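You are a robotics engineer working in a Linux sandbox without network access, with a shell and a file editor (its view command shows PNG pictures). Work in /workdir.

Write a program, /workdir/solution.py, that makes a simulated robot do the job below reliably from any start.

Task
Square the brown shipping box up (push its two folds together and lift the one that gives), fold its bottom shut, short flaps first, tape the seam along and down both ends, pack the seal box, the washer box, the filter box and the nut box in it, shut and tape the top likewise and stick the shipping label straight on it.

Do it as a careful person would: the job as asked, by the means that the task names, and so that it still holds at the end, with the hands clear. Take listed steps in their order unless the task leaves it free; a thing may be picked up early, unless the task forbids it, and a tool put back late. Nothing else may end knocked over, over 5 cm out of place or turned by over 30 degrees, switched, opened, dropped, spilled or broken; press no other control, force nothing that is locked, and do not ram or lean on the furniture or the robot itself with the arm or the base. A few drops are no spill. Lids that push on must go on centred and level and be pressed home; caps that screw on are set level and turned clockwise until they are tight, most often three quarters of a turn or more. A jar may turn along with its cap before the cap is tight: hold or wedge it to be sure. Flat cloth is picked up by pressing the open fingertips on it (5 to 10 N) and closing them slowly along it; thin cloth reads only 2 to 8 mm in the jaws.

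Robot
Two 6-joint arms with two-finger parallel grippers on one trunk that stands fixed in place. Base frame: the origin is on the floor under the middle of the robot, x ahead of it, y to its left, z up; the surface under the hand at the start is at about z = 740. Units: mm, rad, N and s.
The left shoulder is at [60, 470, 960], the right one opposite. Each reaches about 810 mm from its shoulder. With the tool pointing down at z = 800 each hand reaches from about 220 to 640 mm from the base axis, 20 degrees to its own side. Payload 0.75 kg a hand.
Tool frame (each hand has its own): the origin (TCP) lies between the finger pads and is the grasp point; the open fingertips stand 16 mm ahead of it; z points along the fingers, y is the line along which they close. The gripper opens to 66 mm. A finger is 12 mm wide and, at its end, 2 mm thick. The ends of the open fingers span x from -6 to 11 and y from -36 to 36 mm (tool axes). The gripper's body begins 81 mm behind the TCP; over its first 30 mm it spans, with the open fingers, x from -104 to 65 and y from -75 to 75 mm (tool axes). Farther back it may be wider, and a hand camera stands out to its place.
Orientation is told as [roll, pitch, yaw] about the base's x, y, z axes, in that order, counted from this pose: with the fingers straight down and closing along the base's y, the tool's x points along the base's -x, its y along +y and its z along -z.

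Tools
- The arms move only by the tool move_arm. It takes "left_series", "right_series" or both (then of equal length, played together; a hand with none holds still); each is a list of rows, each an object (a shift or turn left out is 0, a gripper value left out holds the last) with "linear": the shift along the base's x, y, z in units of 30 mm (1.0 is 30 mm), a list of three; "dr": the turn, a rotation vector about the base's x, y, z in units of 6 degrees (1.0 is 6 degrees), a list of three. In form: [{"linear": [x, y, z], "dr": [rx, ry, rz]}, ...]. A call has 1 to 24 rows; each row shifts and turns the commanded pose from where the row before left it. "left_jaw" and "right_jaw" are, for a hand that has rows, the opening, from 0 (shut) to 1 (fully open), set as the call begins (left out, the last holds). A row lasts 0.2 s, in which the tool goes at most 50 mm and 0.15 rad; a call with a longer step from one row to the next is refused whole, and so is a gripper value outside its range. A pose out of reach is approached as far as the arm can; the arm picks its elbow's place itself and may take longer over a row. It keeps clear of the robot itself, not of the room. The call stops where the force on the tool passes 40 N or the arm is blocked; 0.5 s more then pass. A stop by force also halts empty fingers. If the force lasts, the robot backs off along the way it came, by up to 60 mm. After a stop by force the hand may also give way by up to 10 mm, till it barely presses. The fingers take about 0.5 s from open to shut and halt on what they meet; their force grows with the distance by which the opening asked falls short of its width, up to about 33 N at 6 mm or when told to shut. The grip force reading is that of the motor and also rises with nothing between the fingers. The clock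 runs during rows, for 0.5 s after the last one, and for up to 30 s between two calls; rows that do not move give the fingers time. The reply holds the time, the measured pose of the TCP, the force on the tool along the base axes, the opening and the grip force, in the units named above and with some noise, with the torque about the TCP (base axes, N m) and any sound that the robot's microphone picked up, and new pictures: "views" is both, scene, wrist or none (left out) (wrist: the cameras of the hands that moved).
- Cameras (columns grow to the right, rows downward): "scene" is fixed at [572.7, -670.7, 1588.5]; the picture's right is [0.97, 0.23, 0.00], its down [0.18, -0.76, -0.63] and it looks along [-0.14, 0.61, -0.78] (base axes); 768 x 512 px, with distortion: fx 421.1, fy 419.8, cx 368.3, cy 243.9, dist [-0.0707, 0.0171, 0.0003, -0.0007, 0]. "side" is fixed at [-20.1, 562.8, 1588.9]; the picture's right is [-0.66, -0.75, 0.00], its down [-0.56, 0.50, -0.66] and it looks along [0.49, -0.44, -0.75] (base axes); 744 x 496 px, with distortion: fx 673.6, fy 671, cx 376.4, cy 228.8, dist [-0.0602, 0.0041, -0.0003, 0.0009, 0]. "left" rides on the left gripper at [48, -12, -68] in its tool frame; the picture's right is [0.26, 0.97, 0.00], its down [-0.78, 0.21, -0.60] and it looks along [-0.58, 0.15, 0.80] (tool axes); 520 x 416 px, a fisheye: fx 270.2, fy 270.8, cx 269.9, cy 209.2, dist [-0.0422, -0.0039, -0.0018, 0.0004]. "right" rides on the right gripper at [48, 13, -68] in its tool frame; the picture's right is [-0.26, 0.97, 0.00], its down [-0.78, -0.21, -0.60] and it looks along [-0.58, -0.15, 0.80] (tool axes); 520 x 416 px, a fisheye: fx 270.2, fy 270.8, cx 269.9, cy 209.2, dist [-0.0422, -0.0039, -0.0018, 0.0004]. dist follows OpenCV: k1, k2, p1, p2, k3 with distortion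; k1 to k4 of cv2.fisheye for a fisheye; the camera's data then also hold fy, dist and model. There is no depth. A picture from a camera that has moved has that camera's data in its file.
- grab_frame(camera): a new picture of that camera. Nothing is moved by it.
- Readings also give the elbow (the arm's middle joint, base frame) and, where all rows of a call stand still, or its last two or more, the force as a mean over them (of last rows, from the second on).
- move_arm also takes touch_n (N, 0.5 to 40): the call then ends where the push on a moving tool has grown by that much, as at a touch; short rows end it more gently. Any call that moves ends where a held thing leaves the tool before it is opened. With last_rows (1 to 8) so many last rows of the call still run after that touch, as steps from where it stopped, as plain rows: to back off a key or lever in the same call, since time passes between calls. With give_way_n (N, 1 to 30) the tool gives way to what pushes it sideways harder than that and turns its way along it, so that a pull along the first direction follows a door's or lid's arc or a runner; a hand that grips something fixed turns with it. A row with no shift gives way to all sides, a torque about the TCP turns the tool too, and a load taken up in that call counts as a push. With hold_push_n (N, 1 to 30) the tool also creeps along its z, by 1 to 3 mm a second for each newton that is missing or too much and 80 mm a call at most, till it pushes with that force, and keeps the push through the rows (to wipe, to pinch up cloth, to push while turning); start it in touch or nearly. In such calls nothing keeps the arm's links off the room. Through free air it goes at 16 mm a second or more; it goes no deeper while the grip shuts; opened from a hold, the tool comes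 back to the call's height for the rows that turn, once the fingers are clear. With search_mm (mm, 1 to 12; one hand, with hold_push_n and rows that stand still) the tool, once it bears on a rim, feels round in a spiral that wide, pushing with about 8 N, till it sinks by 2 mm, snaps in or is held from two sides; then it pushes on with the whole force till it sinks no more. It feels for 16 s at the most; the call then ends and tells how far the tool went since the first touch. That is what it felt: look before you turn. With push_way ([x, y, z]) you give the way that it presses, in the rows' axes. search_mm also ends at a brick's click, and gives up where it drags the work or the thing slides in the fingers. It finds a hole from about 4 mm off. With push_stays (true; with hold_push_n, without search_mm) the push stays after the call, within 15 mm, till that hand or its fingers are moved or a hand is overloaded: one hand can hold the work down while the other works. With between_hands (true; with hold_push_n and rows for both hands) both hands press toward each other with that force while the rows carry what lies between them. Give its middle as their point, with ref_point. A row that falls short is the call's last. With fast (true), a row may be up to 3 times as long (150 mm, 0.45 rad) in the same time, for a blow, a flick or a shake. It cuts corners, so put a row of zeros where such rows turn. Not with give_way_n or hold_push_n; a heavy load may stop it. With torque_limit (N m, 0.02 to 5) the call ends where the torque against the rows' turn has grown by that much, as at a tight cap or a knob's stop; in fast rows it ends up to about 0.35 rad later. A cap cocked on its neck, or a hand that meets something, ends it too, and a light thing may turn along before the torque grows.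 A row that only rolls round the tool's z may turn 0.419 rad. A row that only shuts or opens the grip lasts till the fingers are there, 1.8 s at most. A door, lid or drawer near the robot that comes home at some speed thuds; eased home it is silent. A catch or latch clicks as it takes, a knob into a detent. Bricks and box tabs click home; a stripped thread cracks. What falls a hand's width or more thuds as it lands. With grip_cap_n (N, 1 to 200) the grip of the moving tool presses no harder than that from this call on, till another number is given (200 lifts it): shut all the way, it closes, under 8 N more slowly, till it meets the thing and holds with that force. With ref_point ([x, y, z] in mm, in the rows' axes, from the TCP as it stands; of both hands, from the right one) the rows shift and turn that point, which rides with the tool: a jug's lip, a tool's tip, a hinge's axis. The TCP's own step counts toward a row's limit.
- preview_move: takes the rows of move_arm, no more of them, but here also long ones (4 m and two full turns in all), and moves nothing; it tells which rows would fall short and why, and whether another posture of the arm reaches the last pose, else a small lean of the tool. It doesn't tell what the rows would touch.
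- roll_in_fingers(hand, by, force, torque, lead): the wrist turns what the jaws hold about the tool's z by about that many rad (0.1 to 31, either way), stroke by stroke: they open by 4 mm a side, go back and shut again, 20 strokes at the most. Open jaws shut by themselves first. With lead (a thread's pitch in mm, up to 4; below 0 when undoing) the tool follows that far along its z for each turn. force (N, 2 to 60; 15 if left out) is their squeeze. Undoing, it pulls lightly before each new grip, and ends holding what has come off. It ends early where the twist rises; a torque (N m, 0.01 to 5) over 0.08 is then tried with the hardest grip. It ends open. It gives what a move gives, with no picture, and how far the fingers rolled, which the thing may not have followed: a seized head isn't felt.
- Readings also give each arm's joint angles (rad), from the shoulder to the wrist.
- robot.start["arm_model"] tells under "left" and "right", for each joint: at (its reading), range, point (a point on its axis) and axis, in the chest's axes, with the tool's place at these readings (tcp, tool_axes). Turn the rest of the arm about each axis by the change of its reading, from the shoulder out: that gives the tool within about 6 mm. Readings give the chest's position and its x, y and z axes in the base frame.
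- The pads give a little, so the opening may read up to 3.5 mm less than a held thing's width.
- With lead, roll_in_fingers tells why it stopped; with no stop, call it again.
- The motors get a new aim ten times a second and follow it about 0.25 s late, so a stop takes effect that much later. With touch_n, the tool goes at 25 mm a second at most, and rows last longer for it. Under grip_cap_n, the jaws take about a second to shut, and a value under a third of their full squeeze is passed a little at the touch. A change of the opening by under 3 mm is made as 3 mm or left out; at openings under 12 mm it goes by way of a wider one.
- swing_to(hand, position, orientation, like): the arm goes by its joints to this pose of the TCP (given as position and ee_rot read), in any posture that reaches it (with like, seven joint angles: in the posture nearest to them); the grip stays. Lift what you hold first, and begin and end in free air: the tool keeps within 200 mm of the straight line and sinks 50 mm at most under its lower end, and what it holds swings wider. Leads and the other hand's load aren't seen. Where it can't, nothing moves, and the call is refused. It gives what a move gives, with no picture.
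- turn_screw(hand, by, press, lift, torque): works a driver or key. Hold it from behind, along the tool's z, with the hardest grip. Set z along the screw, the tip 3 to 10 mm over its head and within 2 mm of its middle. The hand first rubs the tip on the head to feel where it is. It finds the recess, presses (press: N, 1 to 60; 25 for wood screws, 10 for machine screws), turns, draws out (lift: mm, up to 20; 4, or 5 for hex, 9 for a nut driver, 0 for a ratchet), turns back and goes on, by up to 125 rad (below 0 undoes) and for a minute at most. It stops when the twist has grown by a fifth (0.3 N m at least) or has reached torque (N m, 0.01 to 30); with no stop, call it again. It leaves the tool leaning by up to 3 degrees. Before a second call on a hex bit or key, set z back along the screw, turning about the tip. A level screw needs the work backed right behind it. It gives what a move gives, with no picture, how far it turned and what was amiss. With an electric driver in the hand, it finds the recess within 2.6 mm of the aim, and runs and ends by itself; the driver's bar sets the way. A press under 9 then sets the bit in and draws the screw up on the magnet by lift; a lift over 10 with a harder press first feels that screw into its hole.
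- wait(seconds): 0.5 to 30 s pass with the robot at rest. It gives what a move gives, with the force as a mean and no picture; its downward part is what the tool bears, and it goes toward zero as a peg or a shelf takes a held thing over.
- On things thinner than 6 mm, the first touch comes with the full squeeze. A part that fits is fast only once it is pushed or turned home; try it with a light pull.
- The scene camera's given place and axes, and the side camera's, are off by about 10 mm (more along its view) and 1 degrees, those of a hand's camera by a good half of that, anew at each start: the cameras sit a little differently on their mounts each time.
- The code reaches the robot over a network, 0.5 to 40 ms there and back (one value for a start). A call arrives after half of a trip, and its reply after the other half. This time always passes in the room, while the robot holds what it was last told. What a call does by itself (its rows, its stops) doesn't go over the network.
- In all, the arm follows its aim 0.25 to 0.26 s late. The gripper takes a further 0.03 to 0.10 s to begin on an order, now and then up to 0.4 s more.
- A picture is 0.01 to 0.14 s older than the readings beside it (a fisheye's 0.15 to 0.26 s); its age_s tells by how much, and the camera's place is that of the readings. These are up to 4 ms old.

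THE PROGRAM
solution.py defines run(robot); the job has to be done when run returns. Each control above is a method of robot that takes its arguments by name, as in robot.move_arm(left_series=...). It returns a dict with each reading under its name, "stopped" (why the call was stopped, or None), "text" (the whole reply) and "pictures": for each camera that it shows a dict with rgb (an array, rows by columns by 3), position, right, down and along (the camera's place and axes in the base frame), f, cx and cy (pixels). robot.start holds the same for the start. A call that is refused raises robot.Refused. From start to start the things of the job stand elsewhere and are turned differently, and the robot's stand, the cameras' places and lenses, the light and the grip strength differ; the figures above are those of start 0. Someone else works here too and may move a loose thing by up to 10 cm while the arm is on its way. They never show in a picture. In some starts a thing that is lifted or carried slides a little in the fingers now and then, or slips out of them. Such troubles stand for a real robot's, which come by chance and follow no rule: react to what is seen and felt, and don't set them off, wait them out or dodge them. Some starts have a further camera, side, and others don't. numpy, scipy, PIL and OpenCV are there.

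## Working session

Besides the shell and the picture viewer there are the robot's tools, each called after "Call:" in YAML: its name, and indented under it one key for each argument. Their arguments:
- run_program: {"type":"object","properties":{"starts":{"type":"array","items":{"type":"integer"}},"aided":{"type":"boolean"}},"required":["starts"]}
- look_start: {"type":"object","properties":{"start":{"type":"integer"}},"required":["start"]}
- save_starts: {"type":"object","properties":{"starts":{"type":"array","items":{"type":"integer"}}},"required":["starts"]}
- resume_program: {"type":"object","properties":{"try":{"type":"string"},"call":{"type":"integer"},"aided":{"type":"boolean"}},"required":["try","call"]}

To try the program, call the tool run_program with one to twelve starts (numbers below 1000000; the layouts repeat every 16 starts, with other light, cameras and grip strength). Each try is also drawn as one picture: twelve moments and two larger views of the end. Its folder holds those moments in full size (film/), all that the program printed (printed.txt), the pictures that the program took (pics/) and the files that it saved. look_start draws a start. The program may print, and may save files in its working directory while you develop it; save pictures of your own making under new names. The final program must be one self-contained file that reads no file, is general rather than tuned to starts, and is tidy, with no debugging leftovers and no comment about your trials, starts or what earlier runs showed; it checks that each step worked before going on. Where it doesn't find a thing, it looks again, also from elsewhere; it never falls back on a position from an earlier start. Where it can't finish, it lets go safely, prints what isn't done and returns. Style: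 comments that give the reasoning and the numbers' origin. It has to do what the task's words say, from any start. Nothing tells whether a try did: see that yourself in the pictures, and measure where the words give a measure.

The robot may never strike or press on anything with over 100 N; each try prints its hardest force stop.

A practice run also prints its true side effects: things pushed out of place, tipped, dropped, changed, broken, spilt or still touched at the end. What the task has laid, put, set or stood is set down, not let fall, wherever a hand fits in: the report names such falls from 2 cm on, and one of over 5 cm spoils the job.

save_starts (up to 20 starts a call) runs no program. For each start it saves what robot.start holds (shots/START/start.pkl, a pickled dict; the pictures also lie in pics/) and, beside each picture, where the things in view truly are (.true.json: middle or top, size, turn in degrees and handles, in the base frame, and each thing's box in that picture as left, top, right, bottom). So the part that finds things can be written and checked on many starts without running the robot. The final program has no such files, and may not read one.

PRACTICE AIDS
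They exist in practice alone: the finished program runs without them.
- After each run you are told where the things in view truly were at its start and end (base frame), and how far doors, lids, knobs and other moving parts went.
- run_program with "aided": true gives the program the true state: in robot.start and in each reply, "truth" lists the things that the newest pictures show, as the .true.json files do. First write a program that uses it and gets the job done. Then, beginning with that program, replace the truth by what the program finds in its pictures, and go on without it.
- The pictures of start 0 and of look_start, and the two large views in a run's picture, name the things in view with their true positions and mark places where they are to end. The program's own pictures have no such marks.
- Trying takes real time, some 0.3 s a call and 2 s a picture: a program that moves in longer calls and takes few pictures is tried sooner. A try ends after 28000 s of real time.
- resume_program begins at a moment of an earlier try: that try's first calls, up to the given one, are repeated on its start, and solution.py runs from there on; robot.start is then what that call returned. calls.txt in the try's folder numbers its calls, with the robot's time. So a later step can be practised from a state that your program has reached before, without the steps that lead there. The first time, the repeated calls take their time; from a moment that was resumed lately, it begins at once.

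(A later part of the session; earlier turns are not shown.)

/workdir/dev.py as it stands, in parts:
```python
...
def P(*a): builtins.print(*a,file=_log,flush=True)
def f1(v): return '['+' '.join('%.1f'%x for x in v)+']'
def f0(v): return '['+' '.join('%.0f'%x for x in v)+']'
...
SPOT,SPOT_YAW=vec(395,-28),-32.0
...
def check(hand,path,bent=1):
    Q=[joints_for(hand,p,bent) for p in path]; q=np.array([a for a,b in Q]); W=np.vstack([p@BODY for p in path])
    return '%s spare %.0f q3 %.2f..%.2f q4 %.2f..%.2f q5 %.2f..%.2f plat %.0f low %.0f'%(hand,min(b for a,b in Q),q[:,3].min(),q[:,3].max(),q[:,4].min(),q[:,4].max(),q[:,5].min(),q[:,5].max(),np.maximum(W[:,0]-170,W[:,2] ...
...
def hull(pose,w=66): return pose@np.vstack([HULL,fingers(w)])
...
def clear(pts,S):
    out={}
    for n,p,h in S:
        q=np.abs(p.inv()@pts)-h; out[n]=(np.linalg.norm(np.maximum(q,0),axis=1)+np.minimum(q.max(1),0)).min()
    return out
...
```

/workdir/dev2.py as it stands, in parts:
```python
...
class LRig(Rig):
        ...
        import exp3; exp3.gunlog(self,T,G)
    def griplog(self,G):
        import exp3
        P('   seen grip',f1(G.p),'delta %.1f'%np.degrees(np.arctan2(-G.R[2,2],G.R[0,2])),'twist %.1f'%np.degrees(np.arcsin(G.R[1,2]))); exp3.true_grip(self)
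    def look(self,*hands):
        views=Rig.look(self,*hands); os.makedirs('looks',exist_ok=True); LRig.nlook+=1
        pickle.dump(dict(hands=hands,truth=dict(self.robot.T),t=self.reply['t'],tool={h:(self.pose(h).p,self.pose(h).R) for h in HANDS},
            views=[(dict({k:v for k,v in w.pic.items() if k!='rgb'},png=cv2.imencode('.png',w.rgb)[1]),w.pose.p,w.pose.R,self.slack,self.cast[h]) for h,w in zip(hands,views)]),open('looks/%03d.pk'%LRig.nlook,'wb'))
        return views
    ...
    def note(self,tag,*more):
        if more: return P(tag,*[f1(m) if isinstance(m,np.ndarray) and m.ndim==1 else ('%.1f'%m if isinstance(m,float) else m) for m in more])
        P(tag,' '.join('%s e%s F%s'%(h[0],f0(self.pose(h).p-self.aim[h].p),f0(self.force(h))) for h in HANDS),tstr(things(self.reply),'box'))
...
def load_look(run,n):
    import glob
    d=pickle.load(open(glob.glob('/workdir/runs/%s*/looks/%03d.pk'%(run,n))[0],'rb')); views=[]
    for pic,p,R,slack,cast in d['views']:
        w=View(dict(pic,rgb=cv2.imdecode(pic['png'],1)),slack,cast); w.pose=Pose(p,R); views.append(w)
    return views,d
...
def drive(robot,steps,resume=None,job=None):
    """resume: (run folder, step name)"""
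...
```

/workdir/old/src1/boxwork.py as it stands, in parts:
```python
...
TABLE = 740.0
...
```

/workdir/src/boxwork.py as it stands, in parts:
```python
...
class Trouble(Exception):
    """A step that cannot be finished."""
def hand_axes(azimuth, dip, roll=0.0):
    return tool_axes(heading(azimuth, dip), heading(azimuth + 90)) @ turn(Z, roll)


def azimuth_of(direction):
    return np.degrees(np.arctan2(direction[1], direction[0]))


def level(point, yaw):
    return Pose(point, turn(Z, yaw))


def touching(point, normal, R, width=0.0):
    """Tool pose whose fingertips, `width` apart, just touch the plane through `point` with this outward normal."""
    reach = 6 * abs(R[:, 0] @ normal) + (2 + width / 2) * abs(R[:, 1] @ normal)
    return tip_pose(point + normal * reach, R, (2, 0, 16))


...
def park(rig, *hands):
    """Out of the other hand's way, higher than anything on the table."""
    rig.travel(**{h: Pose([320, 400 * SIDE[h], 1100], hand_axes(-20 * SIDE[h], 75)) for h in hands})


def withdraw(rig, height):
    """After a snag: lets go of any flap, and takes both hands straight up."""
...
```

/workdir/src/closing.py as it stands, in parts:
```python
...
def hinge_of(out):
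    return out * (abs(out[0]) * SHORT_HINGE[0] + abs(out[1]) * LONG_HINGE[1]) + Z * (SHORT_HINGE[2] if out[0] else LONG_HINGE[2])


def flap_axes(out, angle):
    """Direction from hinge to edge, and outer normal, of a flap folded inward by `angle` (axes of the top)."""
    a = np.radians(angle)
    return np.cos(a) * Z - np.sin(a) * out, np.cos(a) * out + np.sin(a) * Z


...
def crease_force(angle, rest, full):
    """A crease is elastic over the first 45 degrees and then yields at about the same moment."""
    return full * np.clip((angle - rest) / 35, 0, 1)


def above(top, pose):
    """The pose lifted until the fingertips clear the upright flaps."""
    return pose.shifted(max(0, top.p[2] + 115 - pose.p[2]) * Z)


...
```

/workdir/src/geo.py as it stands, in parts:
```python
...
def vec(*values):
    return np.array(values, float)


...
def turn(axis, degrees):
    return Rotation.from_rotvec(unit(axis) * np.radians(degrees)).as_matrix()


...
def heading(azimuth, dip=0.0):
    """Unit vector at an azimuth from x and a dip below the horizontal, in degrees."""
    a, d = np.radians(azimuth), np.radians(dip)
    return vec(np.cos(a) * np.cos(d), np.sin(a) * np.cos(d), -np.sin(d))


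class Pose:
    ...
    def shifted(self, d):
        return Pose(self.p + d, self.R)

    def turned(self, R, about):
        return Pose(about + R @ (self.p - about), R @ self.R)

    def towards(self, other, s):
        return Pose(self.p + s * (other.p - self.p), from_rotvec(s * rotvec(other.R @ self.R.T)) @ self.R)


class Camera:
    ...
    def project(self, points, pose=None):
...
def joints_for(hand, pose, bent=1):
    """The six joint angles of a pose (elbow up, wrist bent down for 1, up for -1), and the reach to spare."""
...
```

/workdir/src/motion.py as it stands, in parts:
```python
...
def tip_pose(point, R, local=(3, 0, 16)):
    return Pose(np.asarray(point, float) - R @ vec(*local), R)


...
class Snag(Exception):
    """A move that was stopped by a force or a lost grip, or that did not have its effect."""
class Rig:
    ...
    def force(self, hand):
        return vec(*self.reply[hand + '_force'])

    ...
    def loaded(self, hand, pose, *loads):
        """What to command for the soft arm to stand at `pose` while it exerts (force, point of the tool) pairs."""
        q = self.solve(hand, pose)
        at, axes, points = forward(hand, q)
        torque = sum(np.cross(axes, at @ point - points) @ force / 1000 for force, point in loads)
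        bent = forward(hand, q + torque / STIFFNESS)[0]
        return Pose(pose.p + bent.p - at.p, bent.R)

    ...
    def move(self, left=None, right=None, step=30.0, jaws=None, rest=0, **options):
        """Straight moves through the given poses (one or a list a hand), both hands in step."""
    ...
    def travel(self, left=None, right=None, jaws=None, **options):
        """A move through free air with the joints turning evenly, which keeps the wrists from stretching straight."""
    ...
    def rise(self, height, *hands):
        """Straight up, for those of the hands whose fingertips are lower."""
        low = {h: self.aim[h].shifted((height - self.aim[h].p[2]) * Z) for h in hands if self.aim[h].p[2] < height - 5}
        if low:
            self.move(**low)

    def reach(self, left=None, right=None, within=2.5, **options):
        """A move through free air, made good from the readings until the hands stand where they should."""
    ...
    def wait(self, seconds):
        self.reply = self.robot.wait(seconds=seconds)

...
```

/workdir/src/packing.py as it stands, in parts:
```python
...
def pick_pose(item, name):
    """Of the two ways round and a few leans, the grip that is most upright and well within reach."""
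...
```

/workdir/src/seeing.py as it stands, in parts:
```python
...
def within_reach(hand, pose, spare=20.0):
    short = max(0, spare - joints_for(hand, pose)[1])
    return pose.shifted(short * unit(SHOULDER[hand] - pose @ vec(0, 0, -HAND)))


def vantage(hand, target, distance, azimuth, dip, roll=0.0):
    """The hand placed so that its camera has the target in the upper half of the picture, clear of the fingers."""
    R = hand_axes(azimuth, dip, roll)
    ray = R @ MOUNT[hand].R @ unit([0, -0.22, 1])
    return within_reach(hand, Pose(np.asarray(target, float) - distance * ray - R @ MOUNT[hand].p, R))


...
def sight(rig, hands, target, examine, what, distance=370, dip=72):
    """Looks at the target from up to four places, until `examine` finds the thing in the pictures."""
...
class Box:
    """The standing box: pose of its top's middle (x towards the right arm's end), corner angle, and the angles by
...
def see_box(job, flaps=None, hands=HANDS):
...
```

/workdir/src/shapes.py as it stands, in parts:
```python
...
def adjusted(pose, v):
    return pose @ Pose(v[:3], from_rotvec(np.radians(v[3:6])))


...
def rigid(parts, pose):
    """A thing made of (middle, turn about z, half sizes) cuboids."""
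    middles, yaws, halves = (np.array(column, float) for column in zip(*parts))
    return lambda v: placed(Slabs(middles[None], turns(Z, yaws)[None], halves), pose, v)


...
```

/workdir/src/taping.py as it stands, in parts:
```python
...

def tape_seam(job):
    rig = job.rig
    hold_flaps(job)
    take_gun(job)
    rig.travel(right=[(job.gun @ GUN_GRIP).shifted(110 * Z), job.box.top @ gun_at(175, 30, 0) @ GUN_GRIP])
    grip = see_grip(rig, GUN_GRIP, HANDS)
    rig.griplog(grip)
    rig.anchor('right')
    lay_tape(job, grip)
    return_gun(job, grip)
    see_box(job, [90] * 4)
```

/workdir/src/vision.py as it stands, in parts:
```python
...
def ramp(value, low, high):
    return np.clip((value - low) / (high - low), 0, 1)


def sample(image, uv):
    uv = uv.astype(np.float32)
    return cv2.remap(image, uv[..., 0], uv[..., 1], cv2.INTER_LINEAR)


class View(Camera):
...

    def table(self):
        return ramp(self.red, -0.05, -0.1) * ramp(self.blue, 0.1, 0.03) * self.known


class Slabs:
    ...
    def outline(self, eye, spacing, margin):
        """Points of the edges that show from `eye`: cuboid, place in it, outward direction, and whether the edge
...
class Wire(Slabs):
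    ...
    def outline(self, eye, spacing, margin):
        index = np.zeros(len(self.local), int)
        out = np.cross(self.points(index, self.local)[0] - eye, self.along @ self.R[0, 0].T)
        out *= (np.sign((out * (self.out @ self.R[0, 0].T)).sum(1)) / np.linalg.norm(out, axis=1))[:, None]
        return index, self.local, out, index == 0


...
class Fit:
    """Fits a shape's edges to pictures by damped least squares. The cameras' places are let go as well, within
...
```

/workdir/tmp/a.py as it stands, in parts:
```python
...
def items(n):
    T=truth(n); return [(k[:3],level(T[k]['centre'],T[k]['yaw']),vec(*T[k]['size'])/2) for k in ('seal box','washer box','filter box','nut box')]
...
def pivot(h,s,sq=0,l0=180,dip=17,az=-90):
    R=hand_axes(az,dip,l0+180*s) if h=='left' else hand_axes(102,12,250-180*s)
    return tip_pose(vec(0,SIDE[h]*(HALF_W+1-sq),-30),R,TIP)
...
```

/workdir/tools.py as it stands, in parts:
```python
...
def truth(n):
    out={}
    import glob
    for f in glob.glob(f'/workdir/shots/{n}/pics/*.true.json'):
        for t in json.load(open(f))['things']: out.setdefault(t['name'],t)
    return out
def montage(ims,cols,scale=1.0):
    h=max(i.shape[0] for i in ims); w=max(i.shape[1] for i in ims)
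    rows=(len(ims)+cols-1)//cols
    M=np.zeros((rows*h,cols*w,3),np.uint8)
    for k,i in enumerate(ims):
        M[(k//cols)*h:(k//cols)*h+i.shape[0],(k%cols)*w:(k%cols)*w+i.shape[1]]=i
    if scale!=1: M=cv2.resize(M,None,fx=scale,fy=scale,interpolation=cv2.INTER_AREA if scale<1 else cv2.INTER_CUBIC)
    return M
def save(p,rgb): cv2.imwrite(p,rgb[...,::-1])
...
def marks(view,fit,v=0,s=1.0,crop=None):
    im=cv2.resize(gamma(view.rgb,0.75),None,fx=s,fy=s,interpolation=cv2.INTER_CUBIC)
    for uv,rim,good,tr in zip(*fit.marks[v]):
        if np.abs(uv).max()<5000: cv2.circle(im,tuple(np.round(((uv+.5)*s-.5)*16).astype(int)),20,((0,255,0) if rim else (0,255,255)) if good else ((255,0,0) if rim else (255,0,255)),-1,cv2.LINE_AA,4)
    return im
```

View /workdir/tmp/v.png

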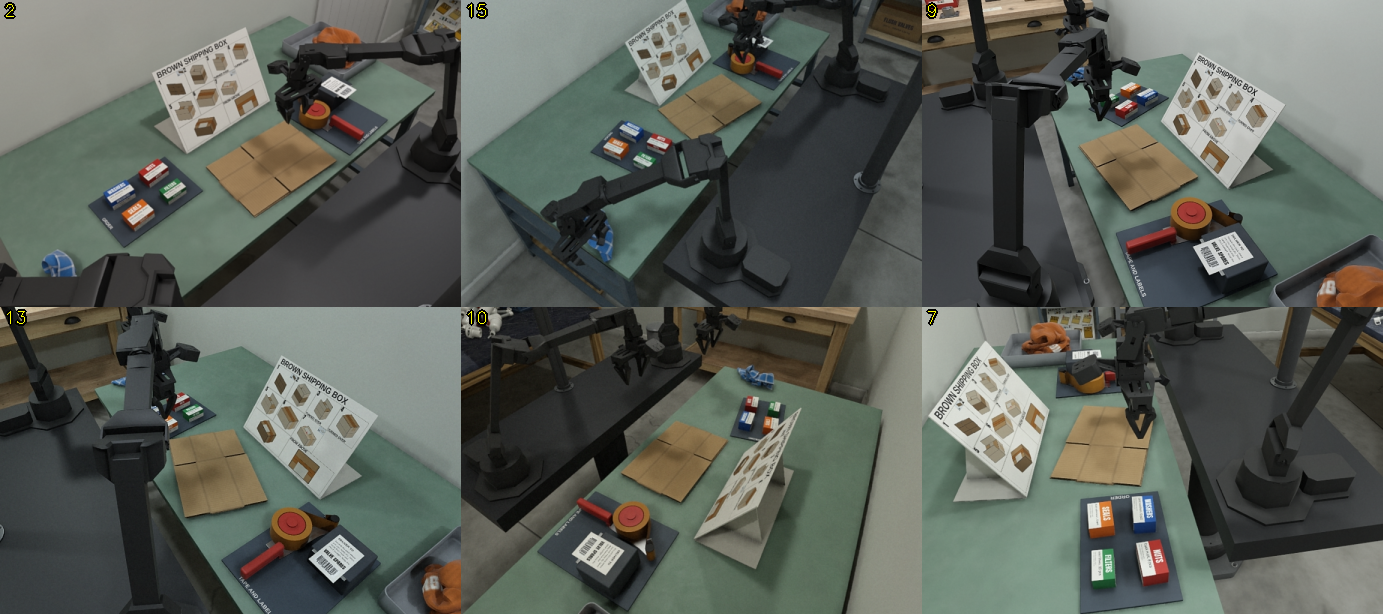

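```bash
cd /workdir && cat > tmp/b.py <<'EOF'
from tmp.a import *
for l0,dip,az in ((120,25,-84),(130,25,-84),(135,27,-84),(110,25,-84)):
    print(l0,dip,az)
    for sp in ((380,-45),(415,-45),(415,-27)):
        B=level([*sp,866.2],-32); d=vec(390-sp[0],20-sp[1],0)
        fr=[(B,0,-40),(B,0,0)]+[(B.shifted(off(s)+s*d),s,0) for s in np.linspace(0,1,9)]+[(B.shifted(d-16*Z),1,0),(B.shifted(d-16*Z),1,-20)]
        path=[b@pivot('left',s,q,l0,dip,az) for b,s,q in fr]
        H=np.vstack([hull(p,0) for p in path])
        print('  ',sp,check('left',path),[ (n,round(min(clear(H,items(n)).values()))) for n in (2,15,9,13,10,5)])
path=[b@pivot('right',s,q) for b,s,q in fr]; print(check('right',path))
for n in range(16):
    T=truth(n); s=''
    for k in ITEMS:
        t=T[k+' box']; I=level(vec(*t['centre'])+t['size'][2]/2*Z,t['yaw']); g=pick_pose(I,k)
        lean=np.degrees(np.arcsin(g.R[2,1])); q,sp=joints_for('left',g.shifted(65*Z))
        oth=[i for i in items(n) if i[0]!=k[:3]]
        s+=' | %s lean %3.0f spare %3.0f q5 %4.1f cl %2.0f'%(k[:3],lean,sp,q[5],min(clear(hull(g,66),oth).values()))
    print(n,s)
EOF
./py tmp/b.py
```

```text
120 25 -84
   (380, -45) left spare 81 q3 1.18..1.25 q4 1.26..1.35 q5 -1.17..2.15 plat 201 low 794 [(2, 14), (15, 10), (9, 11), (13, 34), (10, 36), (5, 24)]
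   (415, -45) left spare 49 q3 1.17..1.21 q4 1.32..1.39 q5 -1.17..2.25 plat 218 low 794 [(2, 14), (15, 10), (9, 11), (13, 34), (10, 36), (5, 24)]
   (415, -27) left spare 57 q3 1.16..1.21 q4 1.32..1.40 q5 -1.17..2.21 plat 218 low 794 [(2, 14), (15, 10), (9, 11), (13, 34), (10, 36), (5, 24)]
130 25 -84
   (380, -45) left spare 80 q3 1.18..1.25 q4 1.26..1.35 q5 -1.34..1.98 plat 203 low 799 [(2, 19), (15, 15), (9, 16), (13, 27), (10, 34), (5, 31)]
   (415, -45) left spare 49 q3 1.17..1.21 q4 1.32..1.39 q5 -1.34..2.07 plat 218 low 799 [(2, 19), (15, 15), (9, 16), (13, 33), (10, 34), (5, 22)]
   (415, -27) left spare 56 q3 1.16..1.21 q4 1.32..1.40 q5 -1.34..2.03 plat 218 low 799 [(2, 19), (15, 15), (9, 16), (13, 33), (10, 34), (5, 17)]
135 27 -84
   (380, -45) left spare 81 q3 1.16..1.21 q4 1.24..1.33 q5 -1.41..1.92 plat 202 low 801 [(2, 26), (15, 17), (9, 25), (13, 29), (10, 39), (5, 30)]
   (415, -45) left spare 49 q3 1.14..1.18 q4 1.30..1.37 q5 -1.41..2.01 plat 218 low 801 [(2, 26), (15, 17), (9, 25), (13, 37), (10, 39), (5, 23)]
   (415, -27) left spare 57 q3 1.13..1.18 q4 1.30..1.39 q5 -1.41..1.97 plat 218 low 801 [(2, 26), (15, 17), (9, 24), (13, 30), (10, 39), (5, 16)]
110 25 -84
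   (380, -45) left spare 81 q3 1.18..1.25 q4 1.26..1.35 q5 -0.99..2.33 plat 198 low 792 [(2, 16), (15, 8), (9, 13), (13, 31), (10, 35), (5, 18)]
   (415, -45) left spare 49 q3 1.17..1.21 q4 1.32..1.39 q5 -0.99..2.42 plat 220 low 792 [(2, 16), (15, 8), (9, 13), (13, 31), (10, 35), (5, 18)]
   (415, -27) left spare 57 q3 1.16..1.21 q4 1.32..1.40 q5 -0.99..2.38 plat 220 low 792 [(2, 16), (15, 8), (9, 13), (13, 31), (10, 35), (5, 18)]
right spare 280 q3 2.48..2.68 q4 0.96..1.24 q5 -1.83..1.44 plat 22 low 765
0  | sea lean   0 spare 248 q5 -0.8 cl 31 | was lean   0 spare 175 q5 -1.1 cl 32 | fil lean   0 spare 142 q5 -0.6 cl 27 | nut lean   0 spare  88 q5 -0.7 cl 34
1  | sea lean   0 spare 227 q5  0.3 cl 32 | was lean   0 spare 235 q5 -0.1 cl 32 | fil lean   0 spare 103 q5  0.2 cl 28 | nut lean   0 spare 108 q5  0.0 cl 34
2  | sea lean   0 spare 116 q5 -1.4 cl 32 | was lean   0 spare  15 q5 -1.4 cl 32 | fil lean   0 spare  68 q5 -1.2 cl 28 | nut lean  10 spare  12 q5 -1.1 cl 28
3  | sea lean   0 spare  85 q5 -0.3 cl 29 | was lean   0 spare  99 q5 -0.1 cl 29 | fil lean   0 spare 206 q5 -0.5 cl 30 | nut lean   0 spare 227 q5 -0.0 cl 37
4  | sea lean   0 spare  71 q5 -0.5 cl 28 | was lean   0 spare 109 q5 -0.5 cl 29 | fil lean   0 spare 177 q5 -0.8 cl 30 | nut lean   0 spare 230 q5 -0.5 cl 36
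5  | sea lean   0 spare  53 q5 -1.2 cl 29 | was lean   0 spare 137 q5 -1.3 cl 29 | fil lean   0 spare  90 q5 -1.5 cl 30 | nut lean   0 spare 189 q5 -1.5 cl 36
6  | sea lean   0 spare 161 q5 -0.1 cl 28 | was lean   0 spare 163 q5  0.1 cl 29 | fil lean   0 spare 286 q5 -0.3 cl 31 | nut lean   0 spare 288 q5  0.3 cl 37
7  | sea lean   0 spare 223 q5 -1.8 cl 28 | was lean   0 spare 314 q5 -1.9 cl 29 | fil lean   0 spare 220 q5  1.6 cl 28 | nut lean   0 spare 311 q5  1.7 cl 34
8  | sea lean   0 spare  56 q5 -0.8 cl 28 | was lean   0 spare 113 q5 -0.7 cl 29 | fil lean   0 spare 142 q5 -1.1 cl 31 | nut lean   0 spare 217 q5 -0.9 cl 37
9  | sea lean   0 spare  71 q5  0.7 cl 28 | was lean   0 spare  10 q5  0.7 cl 29 | fil lean   0 spare 171 q5  0.9 cl 31 | nut lean   0 spare  92 q5  1.1 cl 37
10  | sea lean  10 spare  17 q5 -1.1 cl 21 | was lean   0 spare  70 q5 -1.2 cl 28 | fil lean   0 spare  26 q5 -1.4 cl 30 | nut lean   0 spare 124 q5 -1.4 cl 36
11  | sea lean   0 spare 142 q5  0.0 cl 28 | was lean   0 spare 134 q5  0.2 cl 29 | fil lean   0 spare 269 q5 -0.1 cl 31 | nut lean   0 spare 257 q5  0.4 cl 37
12  | sea lean   0 spare 149 q5  0.3 cl 28 | was lean   0 spare 121 q5  0.4 cl 29 | fil lean   0 spare 274 q5  0.3 cl 31 | nut lean   0 spare 234 q5  0.7 cl 37
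13  | sea lean   0 spare 227 q5  1.0 cl 32 | was lean   0 spare 289 q5  0.6 cl 32 | fil lean   0 spare 130 q5  0.7 cl 28 | nut lean   0 spare 174 q5  0.5 cl 34
14  | sea lean   0 spare 263 q5  1.5 cl 28 | was lean   0 spare 173 q5  1.4 cl 29 | fil lean   0 spare 286 q5  1.8 cl 30 | nut lean   0 spare 185 q5  1.8 cl 36
15  | sea lean   0 spare  62 q5  0.5 cl 29 | was lean   0 spare  19 q5  0.5 cl 29 | fil lean   0 spare 179 q5  0.6 cl 31 | nut lean   0 spare 121 q5  0.9 cl 37
```

```bash
cd /workdir && python3 - <<'EOF'
import re
p='src/vision.py'; s=open(p).read()
s=s.replace('''    def table(self):
''','''    def coloured(self, hue):
        """Strong colour of a hue, which is given as the logarithms of red and of blue over green."""
        along = (self.red * hue[0] + self.blue * hue[1]) / (hue @ hue)
        across = np.abs(self.red * hue[1] - self.blue * hue[0]) / (hue @ hue)
        return ramp(along, 0.5, 0.7) * ramp(across / np.maximum(along, 0.1), 0.5, 0.35)

    def white(self):
        return ramp(np.abs(self.red - 0.03), 0.16, 0.1) * ramp(np.abs(self.blue), 0.28, 0.2) * ramp(self.light, 90, 135)

    def table(self):
''')
s+='''

def best_match(view, centre, reach, half, patches, yaws):
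    """Lays a level rectangle of half sizes `half` everywhere within `reach` of the centre and at all the yaws.
    Each patch is a paint and the part of the rectangle that should have it, as a function of the place (-1 to 1).
    Returns the product of the shares found, and the pose, where it is highest."""
    pitch = 3.0
    x, y = np.meshgrid(*[np.arange(-reach - 80, reach + 80, pitch)] * 2)
    points = centre + np.stack([x, y, 0 * x], -1)
    maps = [sample(paint.astype(np.float32), view.project(points)) for paint, _ in patches]
    size = int(1.3 * np.hypot(*half) / pitch)
    kx, ky = np.meshgrid(*[pitch * np.arange(-size, size + 1)] * 2)
    best = (-1.0, None)
    for yaw in yaws:
        c, s = heading(yaw)[:2]
        parts = [part((c * kx + s * ky) / half[0], (c * ky - s * kx) / half[1]).astype(np.float32) for _, part in patches]
        score = np.prod([cv2.filter2D(paint, -1, part / part.sum()) for paint, part in zip(maps, parts)], 0)
        score[np.maximum(np.abs(x), np.abs(y)) > reach] = 0
        k = np.unravel_index(score.argmax(), score.shape)
        if score[k] > best[0]:
            best = (score[k], Pose(points[k], turn(Z, yaw)))
    return best


def inside(u, v):
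    return np.maximum(np.abs(u), np.abs(v)) < 1


def border(u, v):
    return inside(u / 1.25, v / 1.25) & ~inside(u, v)
'''
open(p,'w').write(s)
EOF
cat > src/goods.py <<'EOF'
from seeing import *

# Length, width and height (mm) of the small boxes, and the hue of the coloured half of their faces.
ITEMS = {'seal': (75, 56, 36), 'washer': (80, 50, 40), 'filter': (70, 45, 34), 'nut': (80, 52, 38)}
HUES = {'seal': vec(0.75, -0.9), 'washer': vec(-0.8, 0.7), 'filter': vec(-0.75, -0.45), 'nut': vec(1.2, -0.15)}
ORDER_BOARD = TABLE + 6
LABEL_HALF, FEEDER = vec(57, 38, 0.2), TABLE + 81


class Sighting:
    """A thing with a level, oblong top, as one picture shows it: the middle of the top, with x along it."""

    def __init__(self, view, paint, half, score, pose, rise):
        body = rigid([((0, 0, -half[2]), 0, half)], pose)
        fit = Fit([view], [paint], body, np.zeros(6), [8, 8, rise, 0, 0, 8], reaches=(10, 6, 4, 3), spacing=4)
        self.pose, self.half = adjusted(pose, fit.x), half
        self.score, self.fit, self.found, self.x = score, fit, fit.found, np.r_[self.pose.p, azimuth_of(self.pose.R[:, 0])]
        # Print and lettering leave about half of the match, and shaded sides a part of the outline.
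        self.quality = min(score / 0.3, fit.quality / 0.5, 1)


def fit_item(view, name, centre, reach, size):
    """The item's top is half coloured, with white letters, and half white."""
    own, white, half = view.coloured(HUES[name]), view.white(), vec(*size) / 2
    patches = [(own, lambda u, v: inside(u, v) & (v > 0)), (white, lambda u, v: inside(u, v) & (v < 0)),
               (1 - white, lambda u, v: border(u, v) & (v < 0))]
    score, pose = best_match(view, centre, reach, half[:2], patches, range(0, 360, 10))
    return Sighting(view, np.maximum(own, white), half, score, pose, 3)


def fit_label(view, centre, reach, yaws):
    white = view.white()
    score, pose = best_match(view, centre, reach, LABEL_HALF[:2], [(white, inside), (1 - white, border)], yaws)
    return Sighting(view, white, LABEL_HALF, score, pose, 1)
EOF
cat > tmp/c.py <<'EOF'
from dev2 import *
from tools import *
from goods import *
import time
ims=[]
for n in (8,9,10):
    v,d=load_look('067',n); w=v[0]
    for k in ITEMS:
        t0=time.time(); s=fit_item(w,k,vec(480,380,ORDER_BOARD+ITEMS[k][2]),300,ITEMS[k]); t=d['truth'][k+' box']
        print(n,k,'sc %.2f q %.2f n%d'%(s.score,s.fit.quality,s.found),f1(s.x),f1(s.pose.p-t['centre']-t['size'][2]/2*Z),t['yaw'],'%.1fs'%(time.time()-t0))
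        if n==10: ims.append(marks(w,s.fit,0,1))
v,d=load_look('067',8); w=v[1]
s=fit_label(w,vec(460,-440,FEEDER),160,range(-40,41,8)); print(s.score,s.fit.quality,f1(s.x),d['truth']['shipping label']); ims.append(marks(w,s.fit,0,1))
ims.append((255*np.dstack([w.white()]*3)).astype(np.uint8))
save('tmp/v.png',montage(ims,3,0.9))
EOF
./py tmp/c.py
```

```text
8 seal sc 0.47 q 0.82 n71 [450.3 393.9 783.0 -43.5] [8.3 -6.1 1.0] -44.0 0.6s
8 washer sc 0.19 q 0.66 n55 [522.7 463.6 786.0 -48.2] [9.7 -6.4 0.0] -49.0 0.6s
8 filter sc 0.40 q 0.82 n63 [541.2 299.8 780.4 -46.9] [8.2 -7.2 0.4] -47.0 0.6s
8 nut sc 0.50 q 0.92 n80 [613.6 369.6 784.5 -43.3] [9.6 -7.4 0.5] -43.0 0.6s
9 seal sc 0.53 q 0.85 n66 [449.6 395.0 783.2 -43.7] [7.6 -5.0 1.2] -44.0 0.6s
9 washer sc 0.19 q 0.42 n28 [520.4 462.1 785.5 -48.2] [7.4 -7.9 -0.5] -49.0 0.6s
9 filter sc 0.46 q 0.78 n60 [541.9 301.1 780.2 -45.9] [8.9 -5.9 0.2] -47.0 0.6s
9 nut sc 0.50 q 0.79 n69 [614.0 370.9 784.1 -42.1] [10.0 -6.1 0.1] -43.0 0.6s
10 seal sc 0.48 q 0.92 n80 [449.2 394.1 782.3 -43.9] [7.2 -5.9 0.3] -44.0 0.6s
10 washer sc 0.27 q 0.72 n52 [521.2 465.2 785.7 -49.4] [8.2 -4.8 -0.3] -49.0 0.6s
10 filter sc 0.53 q 0.84 n42 [540.3 300.7 780.1 -46.8] [7.3 -6.3 0.1] -47.0 0.6s
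10 nut sc 0.32 q 0.74 n31 [613.1 370.6 783.8 -41.8] [9.1 -6.4 -0.2] -43.0 0.6s
0.7965971 0.9292929292929293 [435.5 -469.6 821.9 -5.2] {'name': 'shipping label', 'centre': [439.0, -465.0, 821.0], 'size': [76.0, 114.0, 0.0], 'yaw': -94.0, 'tilt': 0, 'foot_top_z': [820.0, 822.0]}
```

View /workdir/tmp/v.png

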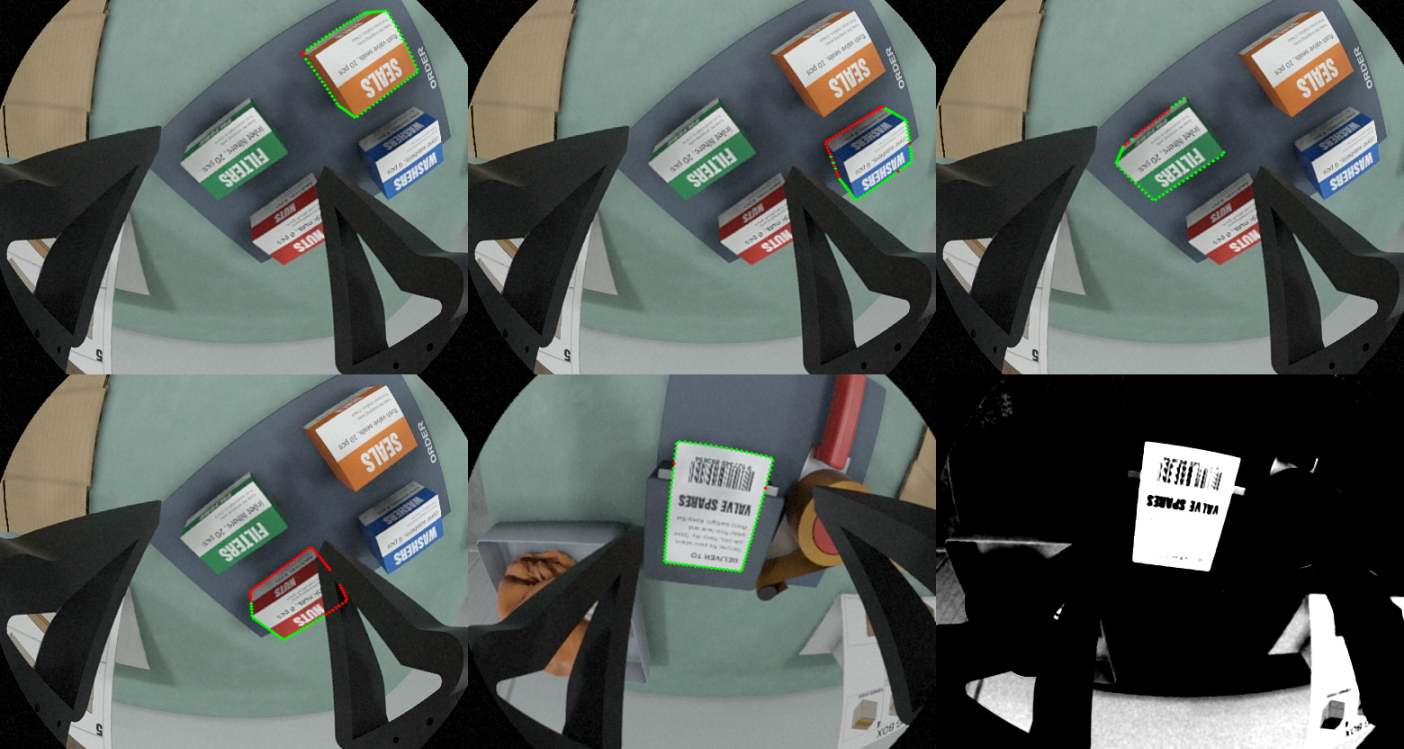

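```bash
cd /workdir && cat > src/turning.py <<'EOF'
from taping import *

PACKING_SPOT = vec(390, 20)
# The box is held 30 mm under its middle, below its centre of weight, so that it swings upright by itself.
PIVOT = 30.0


def pivot_pose(hand, share, gap=0.0):
    """Shut fingertips on a long wall, rolled by a share of half a turn (axes of the box's middle). The left hand's
    lean and roll keep its camera mount above the small boxes."""
    R = hand_axes(-84, 26, 130 + 185 * share) if hand == 'left' else hand_axes(102, 12, 250 - 180 * share)
    return tip_pose(vec(0, SIDE[hand] * (HALF_W + 1 + gap), -PIVOT), R, TIP)


def roll_over(job):
    """Both hands pinch the box between their fingertips, lift it and roll it end over end."""
    rig, start = job.rig, job.box.top.shifted(-HALF_H * Z)
    end = level([*PACKING_SPOT, TABLE + HALF_H + 2 * PIVOT - 3], SPOT_YAW)
    trim = {h: np.zeros(3) for h in HANDS}

    def on_the_way(share):
        # The corners sweep 160 mm round the pivot, and stay clear of the table and the instruction board.
        frame = start.towards(end, share)
        frame.p[2] = start.p[2] + np.interp(share, [0, 0.2, 0.7, 1], [35, 70, 70, 15])
        return frame.shifted(-25 * np.sin(np.pi * share) * X), share

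    def carry(frames, step):
        frame, share = frames[-1]
        across = frame.R[:, 1]
        rig.move(**{h: [rig.loaded(h, f @ pivot_pose(h, s), (-SIDE[h] * 9 * across, TIP)).shifted(trim[h]) for f, s in frames]
                    for h in HANDS}, step=step)
        lag = {h: frame @ pivot_pose(h, share) @ TIP - rig.pose(h) @ TIP for h in HANDS}
        rig.note('s %.2f' % share, frame.R.T @ lag['left'], frame.R.T @ lag['right'])
        if (lag['left'] - lag['right']) @ across > 25:
            raise Snag('the box is not between the fingertips')
        for h in HANDS:
            trim[h] += 0.6 * (lag[h] + across * ((sum(lag.values()) / 2 - lag[h]) @ across))

    rig.travel(left=(start @ pivot_pose('left', 0, 50)).shifted(120 * Z),
               right=(start @ pivot_pose('right', 0, 60)).shifted(170 * Z), jaws={h: 0 for h in HANDS})
    rig.move(**{h: (start @ pivot_pose(h, 0, 30)).shifted(10 * Z) for h in HANDS})
    rig.reach(**{h: start @ pivot_pose(h, 0, 6) for h in HANDS})
    carry([(start, 0)], 6)
    for first, last in ((0, 0), (0, 0.25), (0.25, 0.5), (0.5, 0.75), (0.75, 1)):
        carry([on_the_way(s) for s in np.linspace(first, last, 5)[1:]], 12)
    carry([(end, 1)], 6)
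    rig.move(**{h: (end @ pivot_pose(h, 1, 20)).shifted(8 * Z) for h in HANDS}, step=6)
    rig.move(**{h: (end @ pivot_pose(h, 1, 50)).shifted(70 * Z) for h in HANDS})


def turn_over(job):
    roll_over(job)
    job.box = Box(level([*PACKING_SPOT, TABLE + 2 * HALF_H], SPOT_YAW), 180 - job.box.corner, np.zeros(4), 90)
    see_box(job)


def inner_pose(hand, angle):
    """Shut fingertips on the inner face of the long flap on that hand's side."""
    out = SIDE[hand] * Y
    up, normal = flap_axes(out, angle)
    R = hand_axes(-3, 58) if hand == 'left' else hand_axes(92, 62)
    return touching(hinge_of(out) + 58 * up - BOARD / 2 * normal, -normal, R)


def splay_flaps(job):
    """Both long flaps are pushed outward at once, so the box stays where it is. From 80 degrees they return to 45."""
    rig, top, rests = job.rig, job.box.top, {'left': job.box.far, 'right': job.box.near}
    start = {h: top @ inner_pose(h, min(rests[h], 0) + 12) for h in HANDS}
    rig.travel(**{h: above(top, p).shifted(SIDE[h] * 20 * top.R[:, 1]) for h, p in start.items()}, jaws={h: 0 for h in HANDS})
    rig.reach(**{h: p.shifted(40 * Z) for h, p in start.items()})
    rig.reach(**start, step=10)
    rig.move(**{h: [rig.loaded(h, top @ inner_pose(h, a), (top.R @ flap_axes(SIDE[h] * Y, a)[1]
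                                                         * crease_force(5 - a, -rests[h], 8), TIP))
                    for a in np.linspace(min(rests[h], 0) + 5, -80, 12)] for h in HANDS}, step=8)
    rig.note('splayed')
    rig.wait(2)
    rig.move(**{h: [top @ inner_pose(h, a) for a in (-70, -50, -30)] + [(top @ inner_pose(h, -10)).shifted(60 * Z)]
                for h in HANDS}, step=12)


def open_wide(job):
    """The gripper only gets down into the box with the long flaps spread."""
    for _ in range(4):
        if max(job.box.near, job.box.far) < -32:
            return
        try:
            splay_flaps(job)
        except Snag:
            withdraw(job.rig, job.box.top.p[2] + 115)
        see_box(job, [0, 0, -45, -45])
    raise Trouble('the long flaps could not be spread')
EOF
python3 - <<'EOF'
p='/workdir/src/goods.py'; s=open(p).read()
s=s.replace('''    patches = [(own, lambda u, v: inside(u, v) & (v > 0)),''','''    filled = cv2.morphologyEx(own, cv2.MORPH_CLOSE, np.ones((7, 7)))
    patches = [(filled, lambda u, v: inside(u, v) & (v > 0)),''')
s=s.replace("from seeing import *","from turning import *")
open(p,'w').write(s)
EOF
cat > src/packing.py <<'EOF'
from goods import *

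FLOOR = -98.5
# Places in the box: x, y, height of the underside over the floor, azimuth and lean. They leave the ends free, where
# the short flaps have to dip in, and the nut box lies across two others.
SLOTS = {'seal': (23, -32, 0, -90, -6), 'washer': (0, 41, 0, 0, 15), 'filter': (-34, -32, 3, -90, 6), 'nut': (0, -28, 36, -90, 0)}
# The hand in the axes of an item, whose origin is the middle of its top.
ITEM_GRIP = tip_pose(vec(0, 0, -13), hand_axes(0, 76), TIP)


def slot_pose(name):
    x, y, lift, azimuth, lean = SLOTS[name]
    _, width, height = ITEMS[name]
    flat = level([x, y, FLOOR + lift + height + 2], azimuth)
    lean *= np.sign(flat.R[:, 0] @ (X + Y))
    return flat @ Pose().turned(turn(X, lean), vec(0, -np.sign(lean) * width / 2, -height))


def pick_pose(item):
    """Of the two ways round and a few leans, the grip that is most upright and well within reach."""
    def cost(pose, lean):
        q, spare = joints_for('left', pose.shifted(60 * Z))
        return abs(lean) + 2 * max(0, 15 - spare) + 3 * abs(q[5])

    options = [(item @ Pose(R=turn(Z, way) @ turn(X, lean)) @ ITEM_GRIP, lean)
               for way in (0, 180) for lean in (0, 5, -5, 10, -10, 15, -15)]
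    return min(options, key=lambda option: cost(*option))[0]


def over_flaps(pose):
    return within_reach('left', Pose([*pose.p[:2], TABLE + 235], pose.R), 5)


def find_item(rig, name):
    centre = vec(490, 380, ORDER_BOARD + ITEMS[name][2])
    return sight(rig, ['left'], centre, lambda views: fit_item(views[0], name, centre, 300, ITEMS[name]),
                 'the %s box' % name, 380, 86).pose


def pick_item(rig, name):
    item = find_item(rig, name)
    rig.travel(left=over_flaps(pick_pose(item)))
    for _ in range(3):
        rig.reach(left=pick_pose(item).shifted(60 * Z))
        seen = fit_item(rig.look('left')[0], name, item.p, 110, ITEMS[name])
        rig.seen('the %s box' % name, None, seen)
        if seen.quality < 0.7:
            break
        moved, item = np.linalg.norm(seen.pose.p - item.p), seen.pose
        if moved < 15:
            grip = pick_pose(item)
            rig.reach(left=grip.shifted(25 * Z), within=1.5)
            rig.reach(left=grip, step=8)
            rig.move(jaws={'left': 0}, rest=4, grip_cap_n=14)
            rig.move(left=grip.shifted(50 * Z), step=15)
            rig.note('holds', rig.width('left'))
            if abs(rig.width('left') - ITEMS[name][1]) < 7:
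                return
            break
    raise Snag('the %s box is not in the fingers' % name)


def place_item(rig, top, name):
    slot = top @ slot_pose(name) @ ITEM_GRIP
    rig.travel(left=[over_flaps(rig.aim['left']), over_flaps(slot)])
    rig.reach(left=slot.shifted(55 * Z), step=20)
    rig.reach(left=slot, step=8, within=2)
    rig.note('in')
    rig.move(jaws={'left': rig.width('left') + 8}, rest=3)
    rig.move(left=[slot @ Pose(-25 * Z), over_flaps(slot @ Pose(-25 * Z))], step=25, grip_cap_n=200)


def pack(job):
    rig = job.rig
    for name in ITEMS:
        park(rig, 'right')
        pick_item(rig, name)
        place_item(rig, job.box.top, name)
        see_box(job)
        rig.packed(job.box.top)
EOF
cat > src/labelling.py <<'EOF'
from packing import *

# The label's axes: origin in its middle, x along it and away from the end that overhangs the feeder.
# One finger goes under that end's right corner and one over it.
LABEL_GRIP = tip_pose(vec(-46, -26, 0), turn(Y, 22) @ hand_axes(55, 0, 90), (2, 0, 11))
LABEL_Y = -33.0


def take_label(job):
    rig, centre = job.rig, job.gun @ vec(-100, -85, 0)
    centre[2] = FEEDER
    label = sight(rig, ['right'], centre, lambda views: fit_label(views[0], centre, 160, range(-40, 41, 8)),
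                  'the label', 230, 88).pose
    grip = (label @ LABEL_GRIP).shifted(4 * Z)
    ready = grip @ Pose(-45 * Z)
    rig.travel(right=ready.shifted(90 * Z), jaws={'right': 30})
    rig.reach(right=ready)
    rig.look('right')
    rig.reach(right=grip, step=10)
    rig.move(jaws={'right': 0}, rest=4, grip_cap_n=200)
    rig.move(right=[grip.shifted(45 * Z), grip.shifted(vec(-20, 0, 130))], step=12)


def lay_label(job):
    rig, top = job.rig, job.box.top

    def at(x, z, y=0):
        return top @ Pose([x, LABEL_Y + y, z]) @ LABEL_GRIP

    rig.travel(right=at(14, 105), left=vantage('left', top @ vec(0, LABEL_Y, 20), 260, -50, 80))
    rig.reach(right=at(14, 70))
    rig.look(*HANDS)
    rig.packed(top)
    rig.reach(right=at(13, 50), step=6)
    rig.reach(right=at(2, 20), step=6)
    rig.look(*HANDS)
    rig.move(jaws={'right': 12}, rest=3)
    rig.move(right=at(-3, 25, -30), step=6)
    rig.move(right=at(2, 80, -90), step=12)
    rig.look('left')
    rig.packed(top)


def press_label(job, label):
    """Dabs the label down from its middle outward, with the fingertips shut and then near both long edges."""
    rig, R = job.rig, hand_axes(90, 66, 90)
    for width in (0, 54):
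        rig.travel(right=label @ touching(40 * Z, Z, R, width), jaws={'right': width})
        way = []
        for x in (0, -24, 24, -48, 48):
            dab = label @ touching(x * X, Z, R, width)
            way += [dab.shifted(14 * Z), rig.loaded('right', dab.shifted(-3 * Z), (-6 * Z, TIP)), dab.shifted(14 * Z)]
        for k in range(0, 15, 3):
            rig.move(right=way[k:k + 2], step=8)
            rig.note('dab')
            rig.move(right=way[k + 2])
    rig.rise(label.p[2] + 115, 'right')


def stick_label(job):
    take_label(job)
    lay_label(job)
    press_label(job, job.box.top @ Pose(LABEL_Y * Y))
    see_box(job)
    job.rig.packed(job.box.top)
EOF
python3 - <<'EOF'
p='/workdir/dev2.py'; s=open(p).read()
s=s.replace('''    def griplog(self,G):''','''    def packed(self,T):
        I=self.robot.T; b=I['inside']; B=level([*b['top'][:2],T.p[2]],b['yaw']); B=B if B.R[0,0]*T.R[0,0]+B.R[1,0]*T.R[1,0]>0 else B@Pose(R=turn(Z,180))
        P('   in box',' '.join('%s %s y%.0f t%d'%(k[:3],f0(B.inv()@vec(*t['centre'])),(t['yaw']-azimuth_of(B.R[:,0])+45)%180-45,t['tilt']) for k,t in I.items() if k in('seal box','washer box','filter box','nut box','shipping label') and np.linalg.norm(vec(*t['centre'])-T.p)<150))
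    def griplog(self,G):''')
open(p,'w').write(s)
EOF
./py - <<'EOF'
from dev2 import *
from labelling import *
for z in (919.75,845.5):
  for sp in ((380,-45),(415,-27)):
    T=level([*sp,z],-32)
    for p,a in (((205,-60,90),(100,70,0)),((215,-50,80),(95,65,0)),((200,-40,75),(110,62,-20))):
        H=T@Pose(p,hand_axes(*a)); C=H@MOUNT['right']
        cam=Camera(dict(position=C.p,right=C.R[:,0],down=C.R[:,1],along=C.R[:,2],f=270,cx=270,cy=209,model='fisheye',dist=[-.04,0,0,0]))
        print(check('right',[H]),'maxx %.0f'%hull(H)[:,0].max(),cam.project(T@np.array([[113,0,0],[113,0,-50],[113,60,-30],[113,-60,-30]])).round().tolist(),f0(T.inv()@C.p))
T=level([395,-28,845.5],-32)
print(check('right',[T@touching(vec(x,-33,0),Z,hand_axes(90,66,90),54) for x in(-48,48)]),f1(hand_axes(90,66,90)[:,1]))
print(check('right',[T@touching(vec(x,-33,0),Z,hand_axes(90,66,0),54) for x in(-48,48)]))
EOF
```

```text
right spare 70 q3 0.25..0.25 q4 1.29..1.29 q5 -0.79..-0.79 plat 265 low 1049 maxx 588 [[386.0, 139.0], [365.0, 102.0], [361.0, 164.0], [385.0, 52.0]] [205 -129 138]
right spare 79 q3 0.30..0.30 q4 1.15..1.15 q5 -0.76..-0.76 plat 270 low 1032 maxx 595 [[412.0, 117.0], [385.0, 77.0], [383.0, 141.0], [407.0, 23.0]] [209 -123 122]
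right spare 74 q3 0.42..0.42 q4 1.21..1.21 q5 -1.40..-1.40 plat 271 low 1020 maxx 597 [[362.0, 159.0], [352.0, 111.0], [315.0, 166.0], [409.0, 81.0]] [230 -109 112]
right spare 34 q3 0.24..0.24 q4 1.40..1.40 q5 -0.76..-0.76 plat 297 low 1049 maxx 623 [[386.0, 139.0], [365.0, 102.0], [361.0, 164.0], [385.0, 52.0]] [205 -129 138]
right spare 43 q3 0.28..0.28 q4 1.25..1.25 q5 -0.72..-0.72 plat 305 low 1032 maxx 630 [[412.0, 117.0], [385.0, 77.0], [383.0, 141.0], [407.0, 23.0]] [209 -123 122]
right spare 37 q3 0.41..0.41 q4 1.32..1.32 q5 -1.35..-1.35 plat 306 low 1020 maxx 632 [[362.0, 159.0], [352.0, 111.0], [315.0, 166.0], [409.0, 81.0]] [230 -109 112]
right spare 98 q3 0.27..0.27 q4 1.07..1.07 q5 -0.85..-0.85 plat 262 low 975 maxx 588 [[386.0, 139.0], [365.0, 102.0], [361.0, 164.0], [385.0, 52.0]] [205 -129 138]
right spare 106 q3 0.34..0.34 q4 0.94..0.94 q5 -0.84..-0.84 plat 270 low 957 maxx 595 [[412.0, 117.0], [385.0, 77.0], [383.0, 141.0], [407.0, 23.0]] [209 -123 122]
right spare 98 q3 0.47..0.47 q4 1.01..1.01 q5 -1.51..-1.51 plat 271 low 946 maxx 597 [[362.0, 159.0], [352.0, 111.0], [315.0, 166.0], [409.0, 81.0]] [230 -109 112]
right spare 61 q3 0.26..0.26 q4 1.17..1.17 q5 -0.82..-0.82 plat 297 low 975 maxx 623 [[386.0, 139.0], [365.0, 102.0], [361.0, 164.0], [385.0, 52.0]] [205 -129 138]
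right spare 68 q3 0.31..0.31 q4 1.04..1.04 q5 -0.79..-0.79 plat 305 low 957 maxx 630 [[412.0, 117.0], [385.0, 77.0], [383.0, 141.0], [407.0, 23.0]] [209 -123 122]
right spare 60 q3 0.44..0.44 q4 1.11..1.11 q5 -1.45..-1.45 plat 306 low 946 maxx 632 [[362.0, 159.0], [352.0, 111.0], [315.0, 166.0], [409.0, 81.0]] [230 -109 112]
right spare 153 q3 0.01..0.15 q4 0.60..0.64 q5 1.24..1.56 plat 89 low 915 [-0.0 0.9 0.4]
right spare 153 q3 0.00..0.15 q4 0.58..0.62 q5 -0.33..-0.01 plat 91 low 897
```

```bash
cd /workdir && python3 - <<'EOF'
p='/workdir/src/labelling.py'; s=open(p).read()
a=s.index('def press_label'); b=s.index('def stick_label')
s=s[:a]+'''def press_label(job, label):
    """Dabs the label down from its middle outward; wiping could shift it before the glue holds."""
    rig, R = job.rig, hand_axes(90, 66)
    rig.travel(right=label @ touching(40 * Z, Z, R, 20), jaws={'right': 20})
    for x in (0, 40, -40):
        for y in (0, 27, -27):
            dab = label @ touching(vec(x, y, 0), Z, R, 20)
            rig.move(right=dab.shifted(14 * Z), step=15)
            rig.move(right=rig.loaded('right', dab.shifted(-3 * Z), (-6 * Z, TIP)), step=8)
            rig.note('dab', label.inv() @ (rig.pose('right') @ TIP), rig.force('right'))
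            rig.move(right=dab.shifted(14 * Z), step=15)
    rig.rise(label.p[2] + 115, 'right')


'''+s[b:]
open(p,'w').write(s)
p='/workdir/src/taping.py'; s=open(p).read()
s=s.replace('''def tape_seam(job):
    rig = job.rig
''','''def tape_track(view, stations, across):
    """For each station, how far beside it the tape's middle runs; nan where there is no tape. The tape is 48 mm wide
    and more orange than the board on both sides of it."""
    offsets = np.arange(-66, 67, 2.0)
    tint = sample(view.red - view.blue, view.project(stations[:, None] + offsets[:, None] * across))
    middles = np.arange(-30, 31, 2.0)
    away = offsets[:, None] - middles
    band, left, right = (part / part.sum(0) for part in (np.abs(away) < 23, np.abs(away + 31) < 6, np.abs(away - 31) < 6))
    contrast = tint @ band - np.maximum(tint @ left, tint @ right)
    return np.where(contrast.max(1) > 0.1, middles[contrast.argmax(1)], np.nan)


def see_tape(job):
    """Whether the tape covers the seam by 8 mm a side all along, and reaches 30 mm down both ends."""
    rig, top = job.rig, job.box.top
    rig.travel(left=vantage('left', top @ vec(-HALF_L, 0, -30), 240, -32, 64), right=top @ Pose([195, -55, 90], hand_axes(100, 70)))
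    views, across = rig.look(*HANDS), top.R[:, 1]
    tracks = []
    for hand, view in zip(HANDS, views):
        end = -SIDE[hand] * HALF_L * X
        tracks.append(tape_track(view, top @ (np.linspace(0.05, 0.9, 6)[:, None] * end), across))
        tracks.append(tape_track(view, top @ (end - np.arange(12, 80, 6.0)[:, None] * Z), across))
    rig.note('tape', *tracks)
    return all(np.mean(np.abs(track[:6 if len(track) == 6 else 4]) <= 16) > 0.7 for track in tracks)


def tape_seam(job):
    rig = job.rig
''')
s=s.replace('''    see_box(job, [90] * 4)
''','''    see_box(job, [90] * 4)
    rig.note('taped', see_tape(job))
''')
open(p,'w').write(s)
EOF
cat > solution.py <<'EOF'
import sys
sys.path.insert(0,'/workdir')
from dev2 import *
from labelling import *
def run(robot):
    drive(robot,[see_tape,turn_over,open_wide,pack,('fold2',fold_flaps),('tape2',tape_seam),stick_label],('069_start0','end'))
EOF
```

```text
(no output)
```

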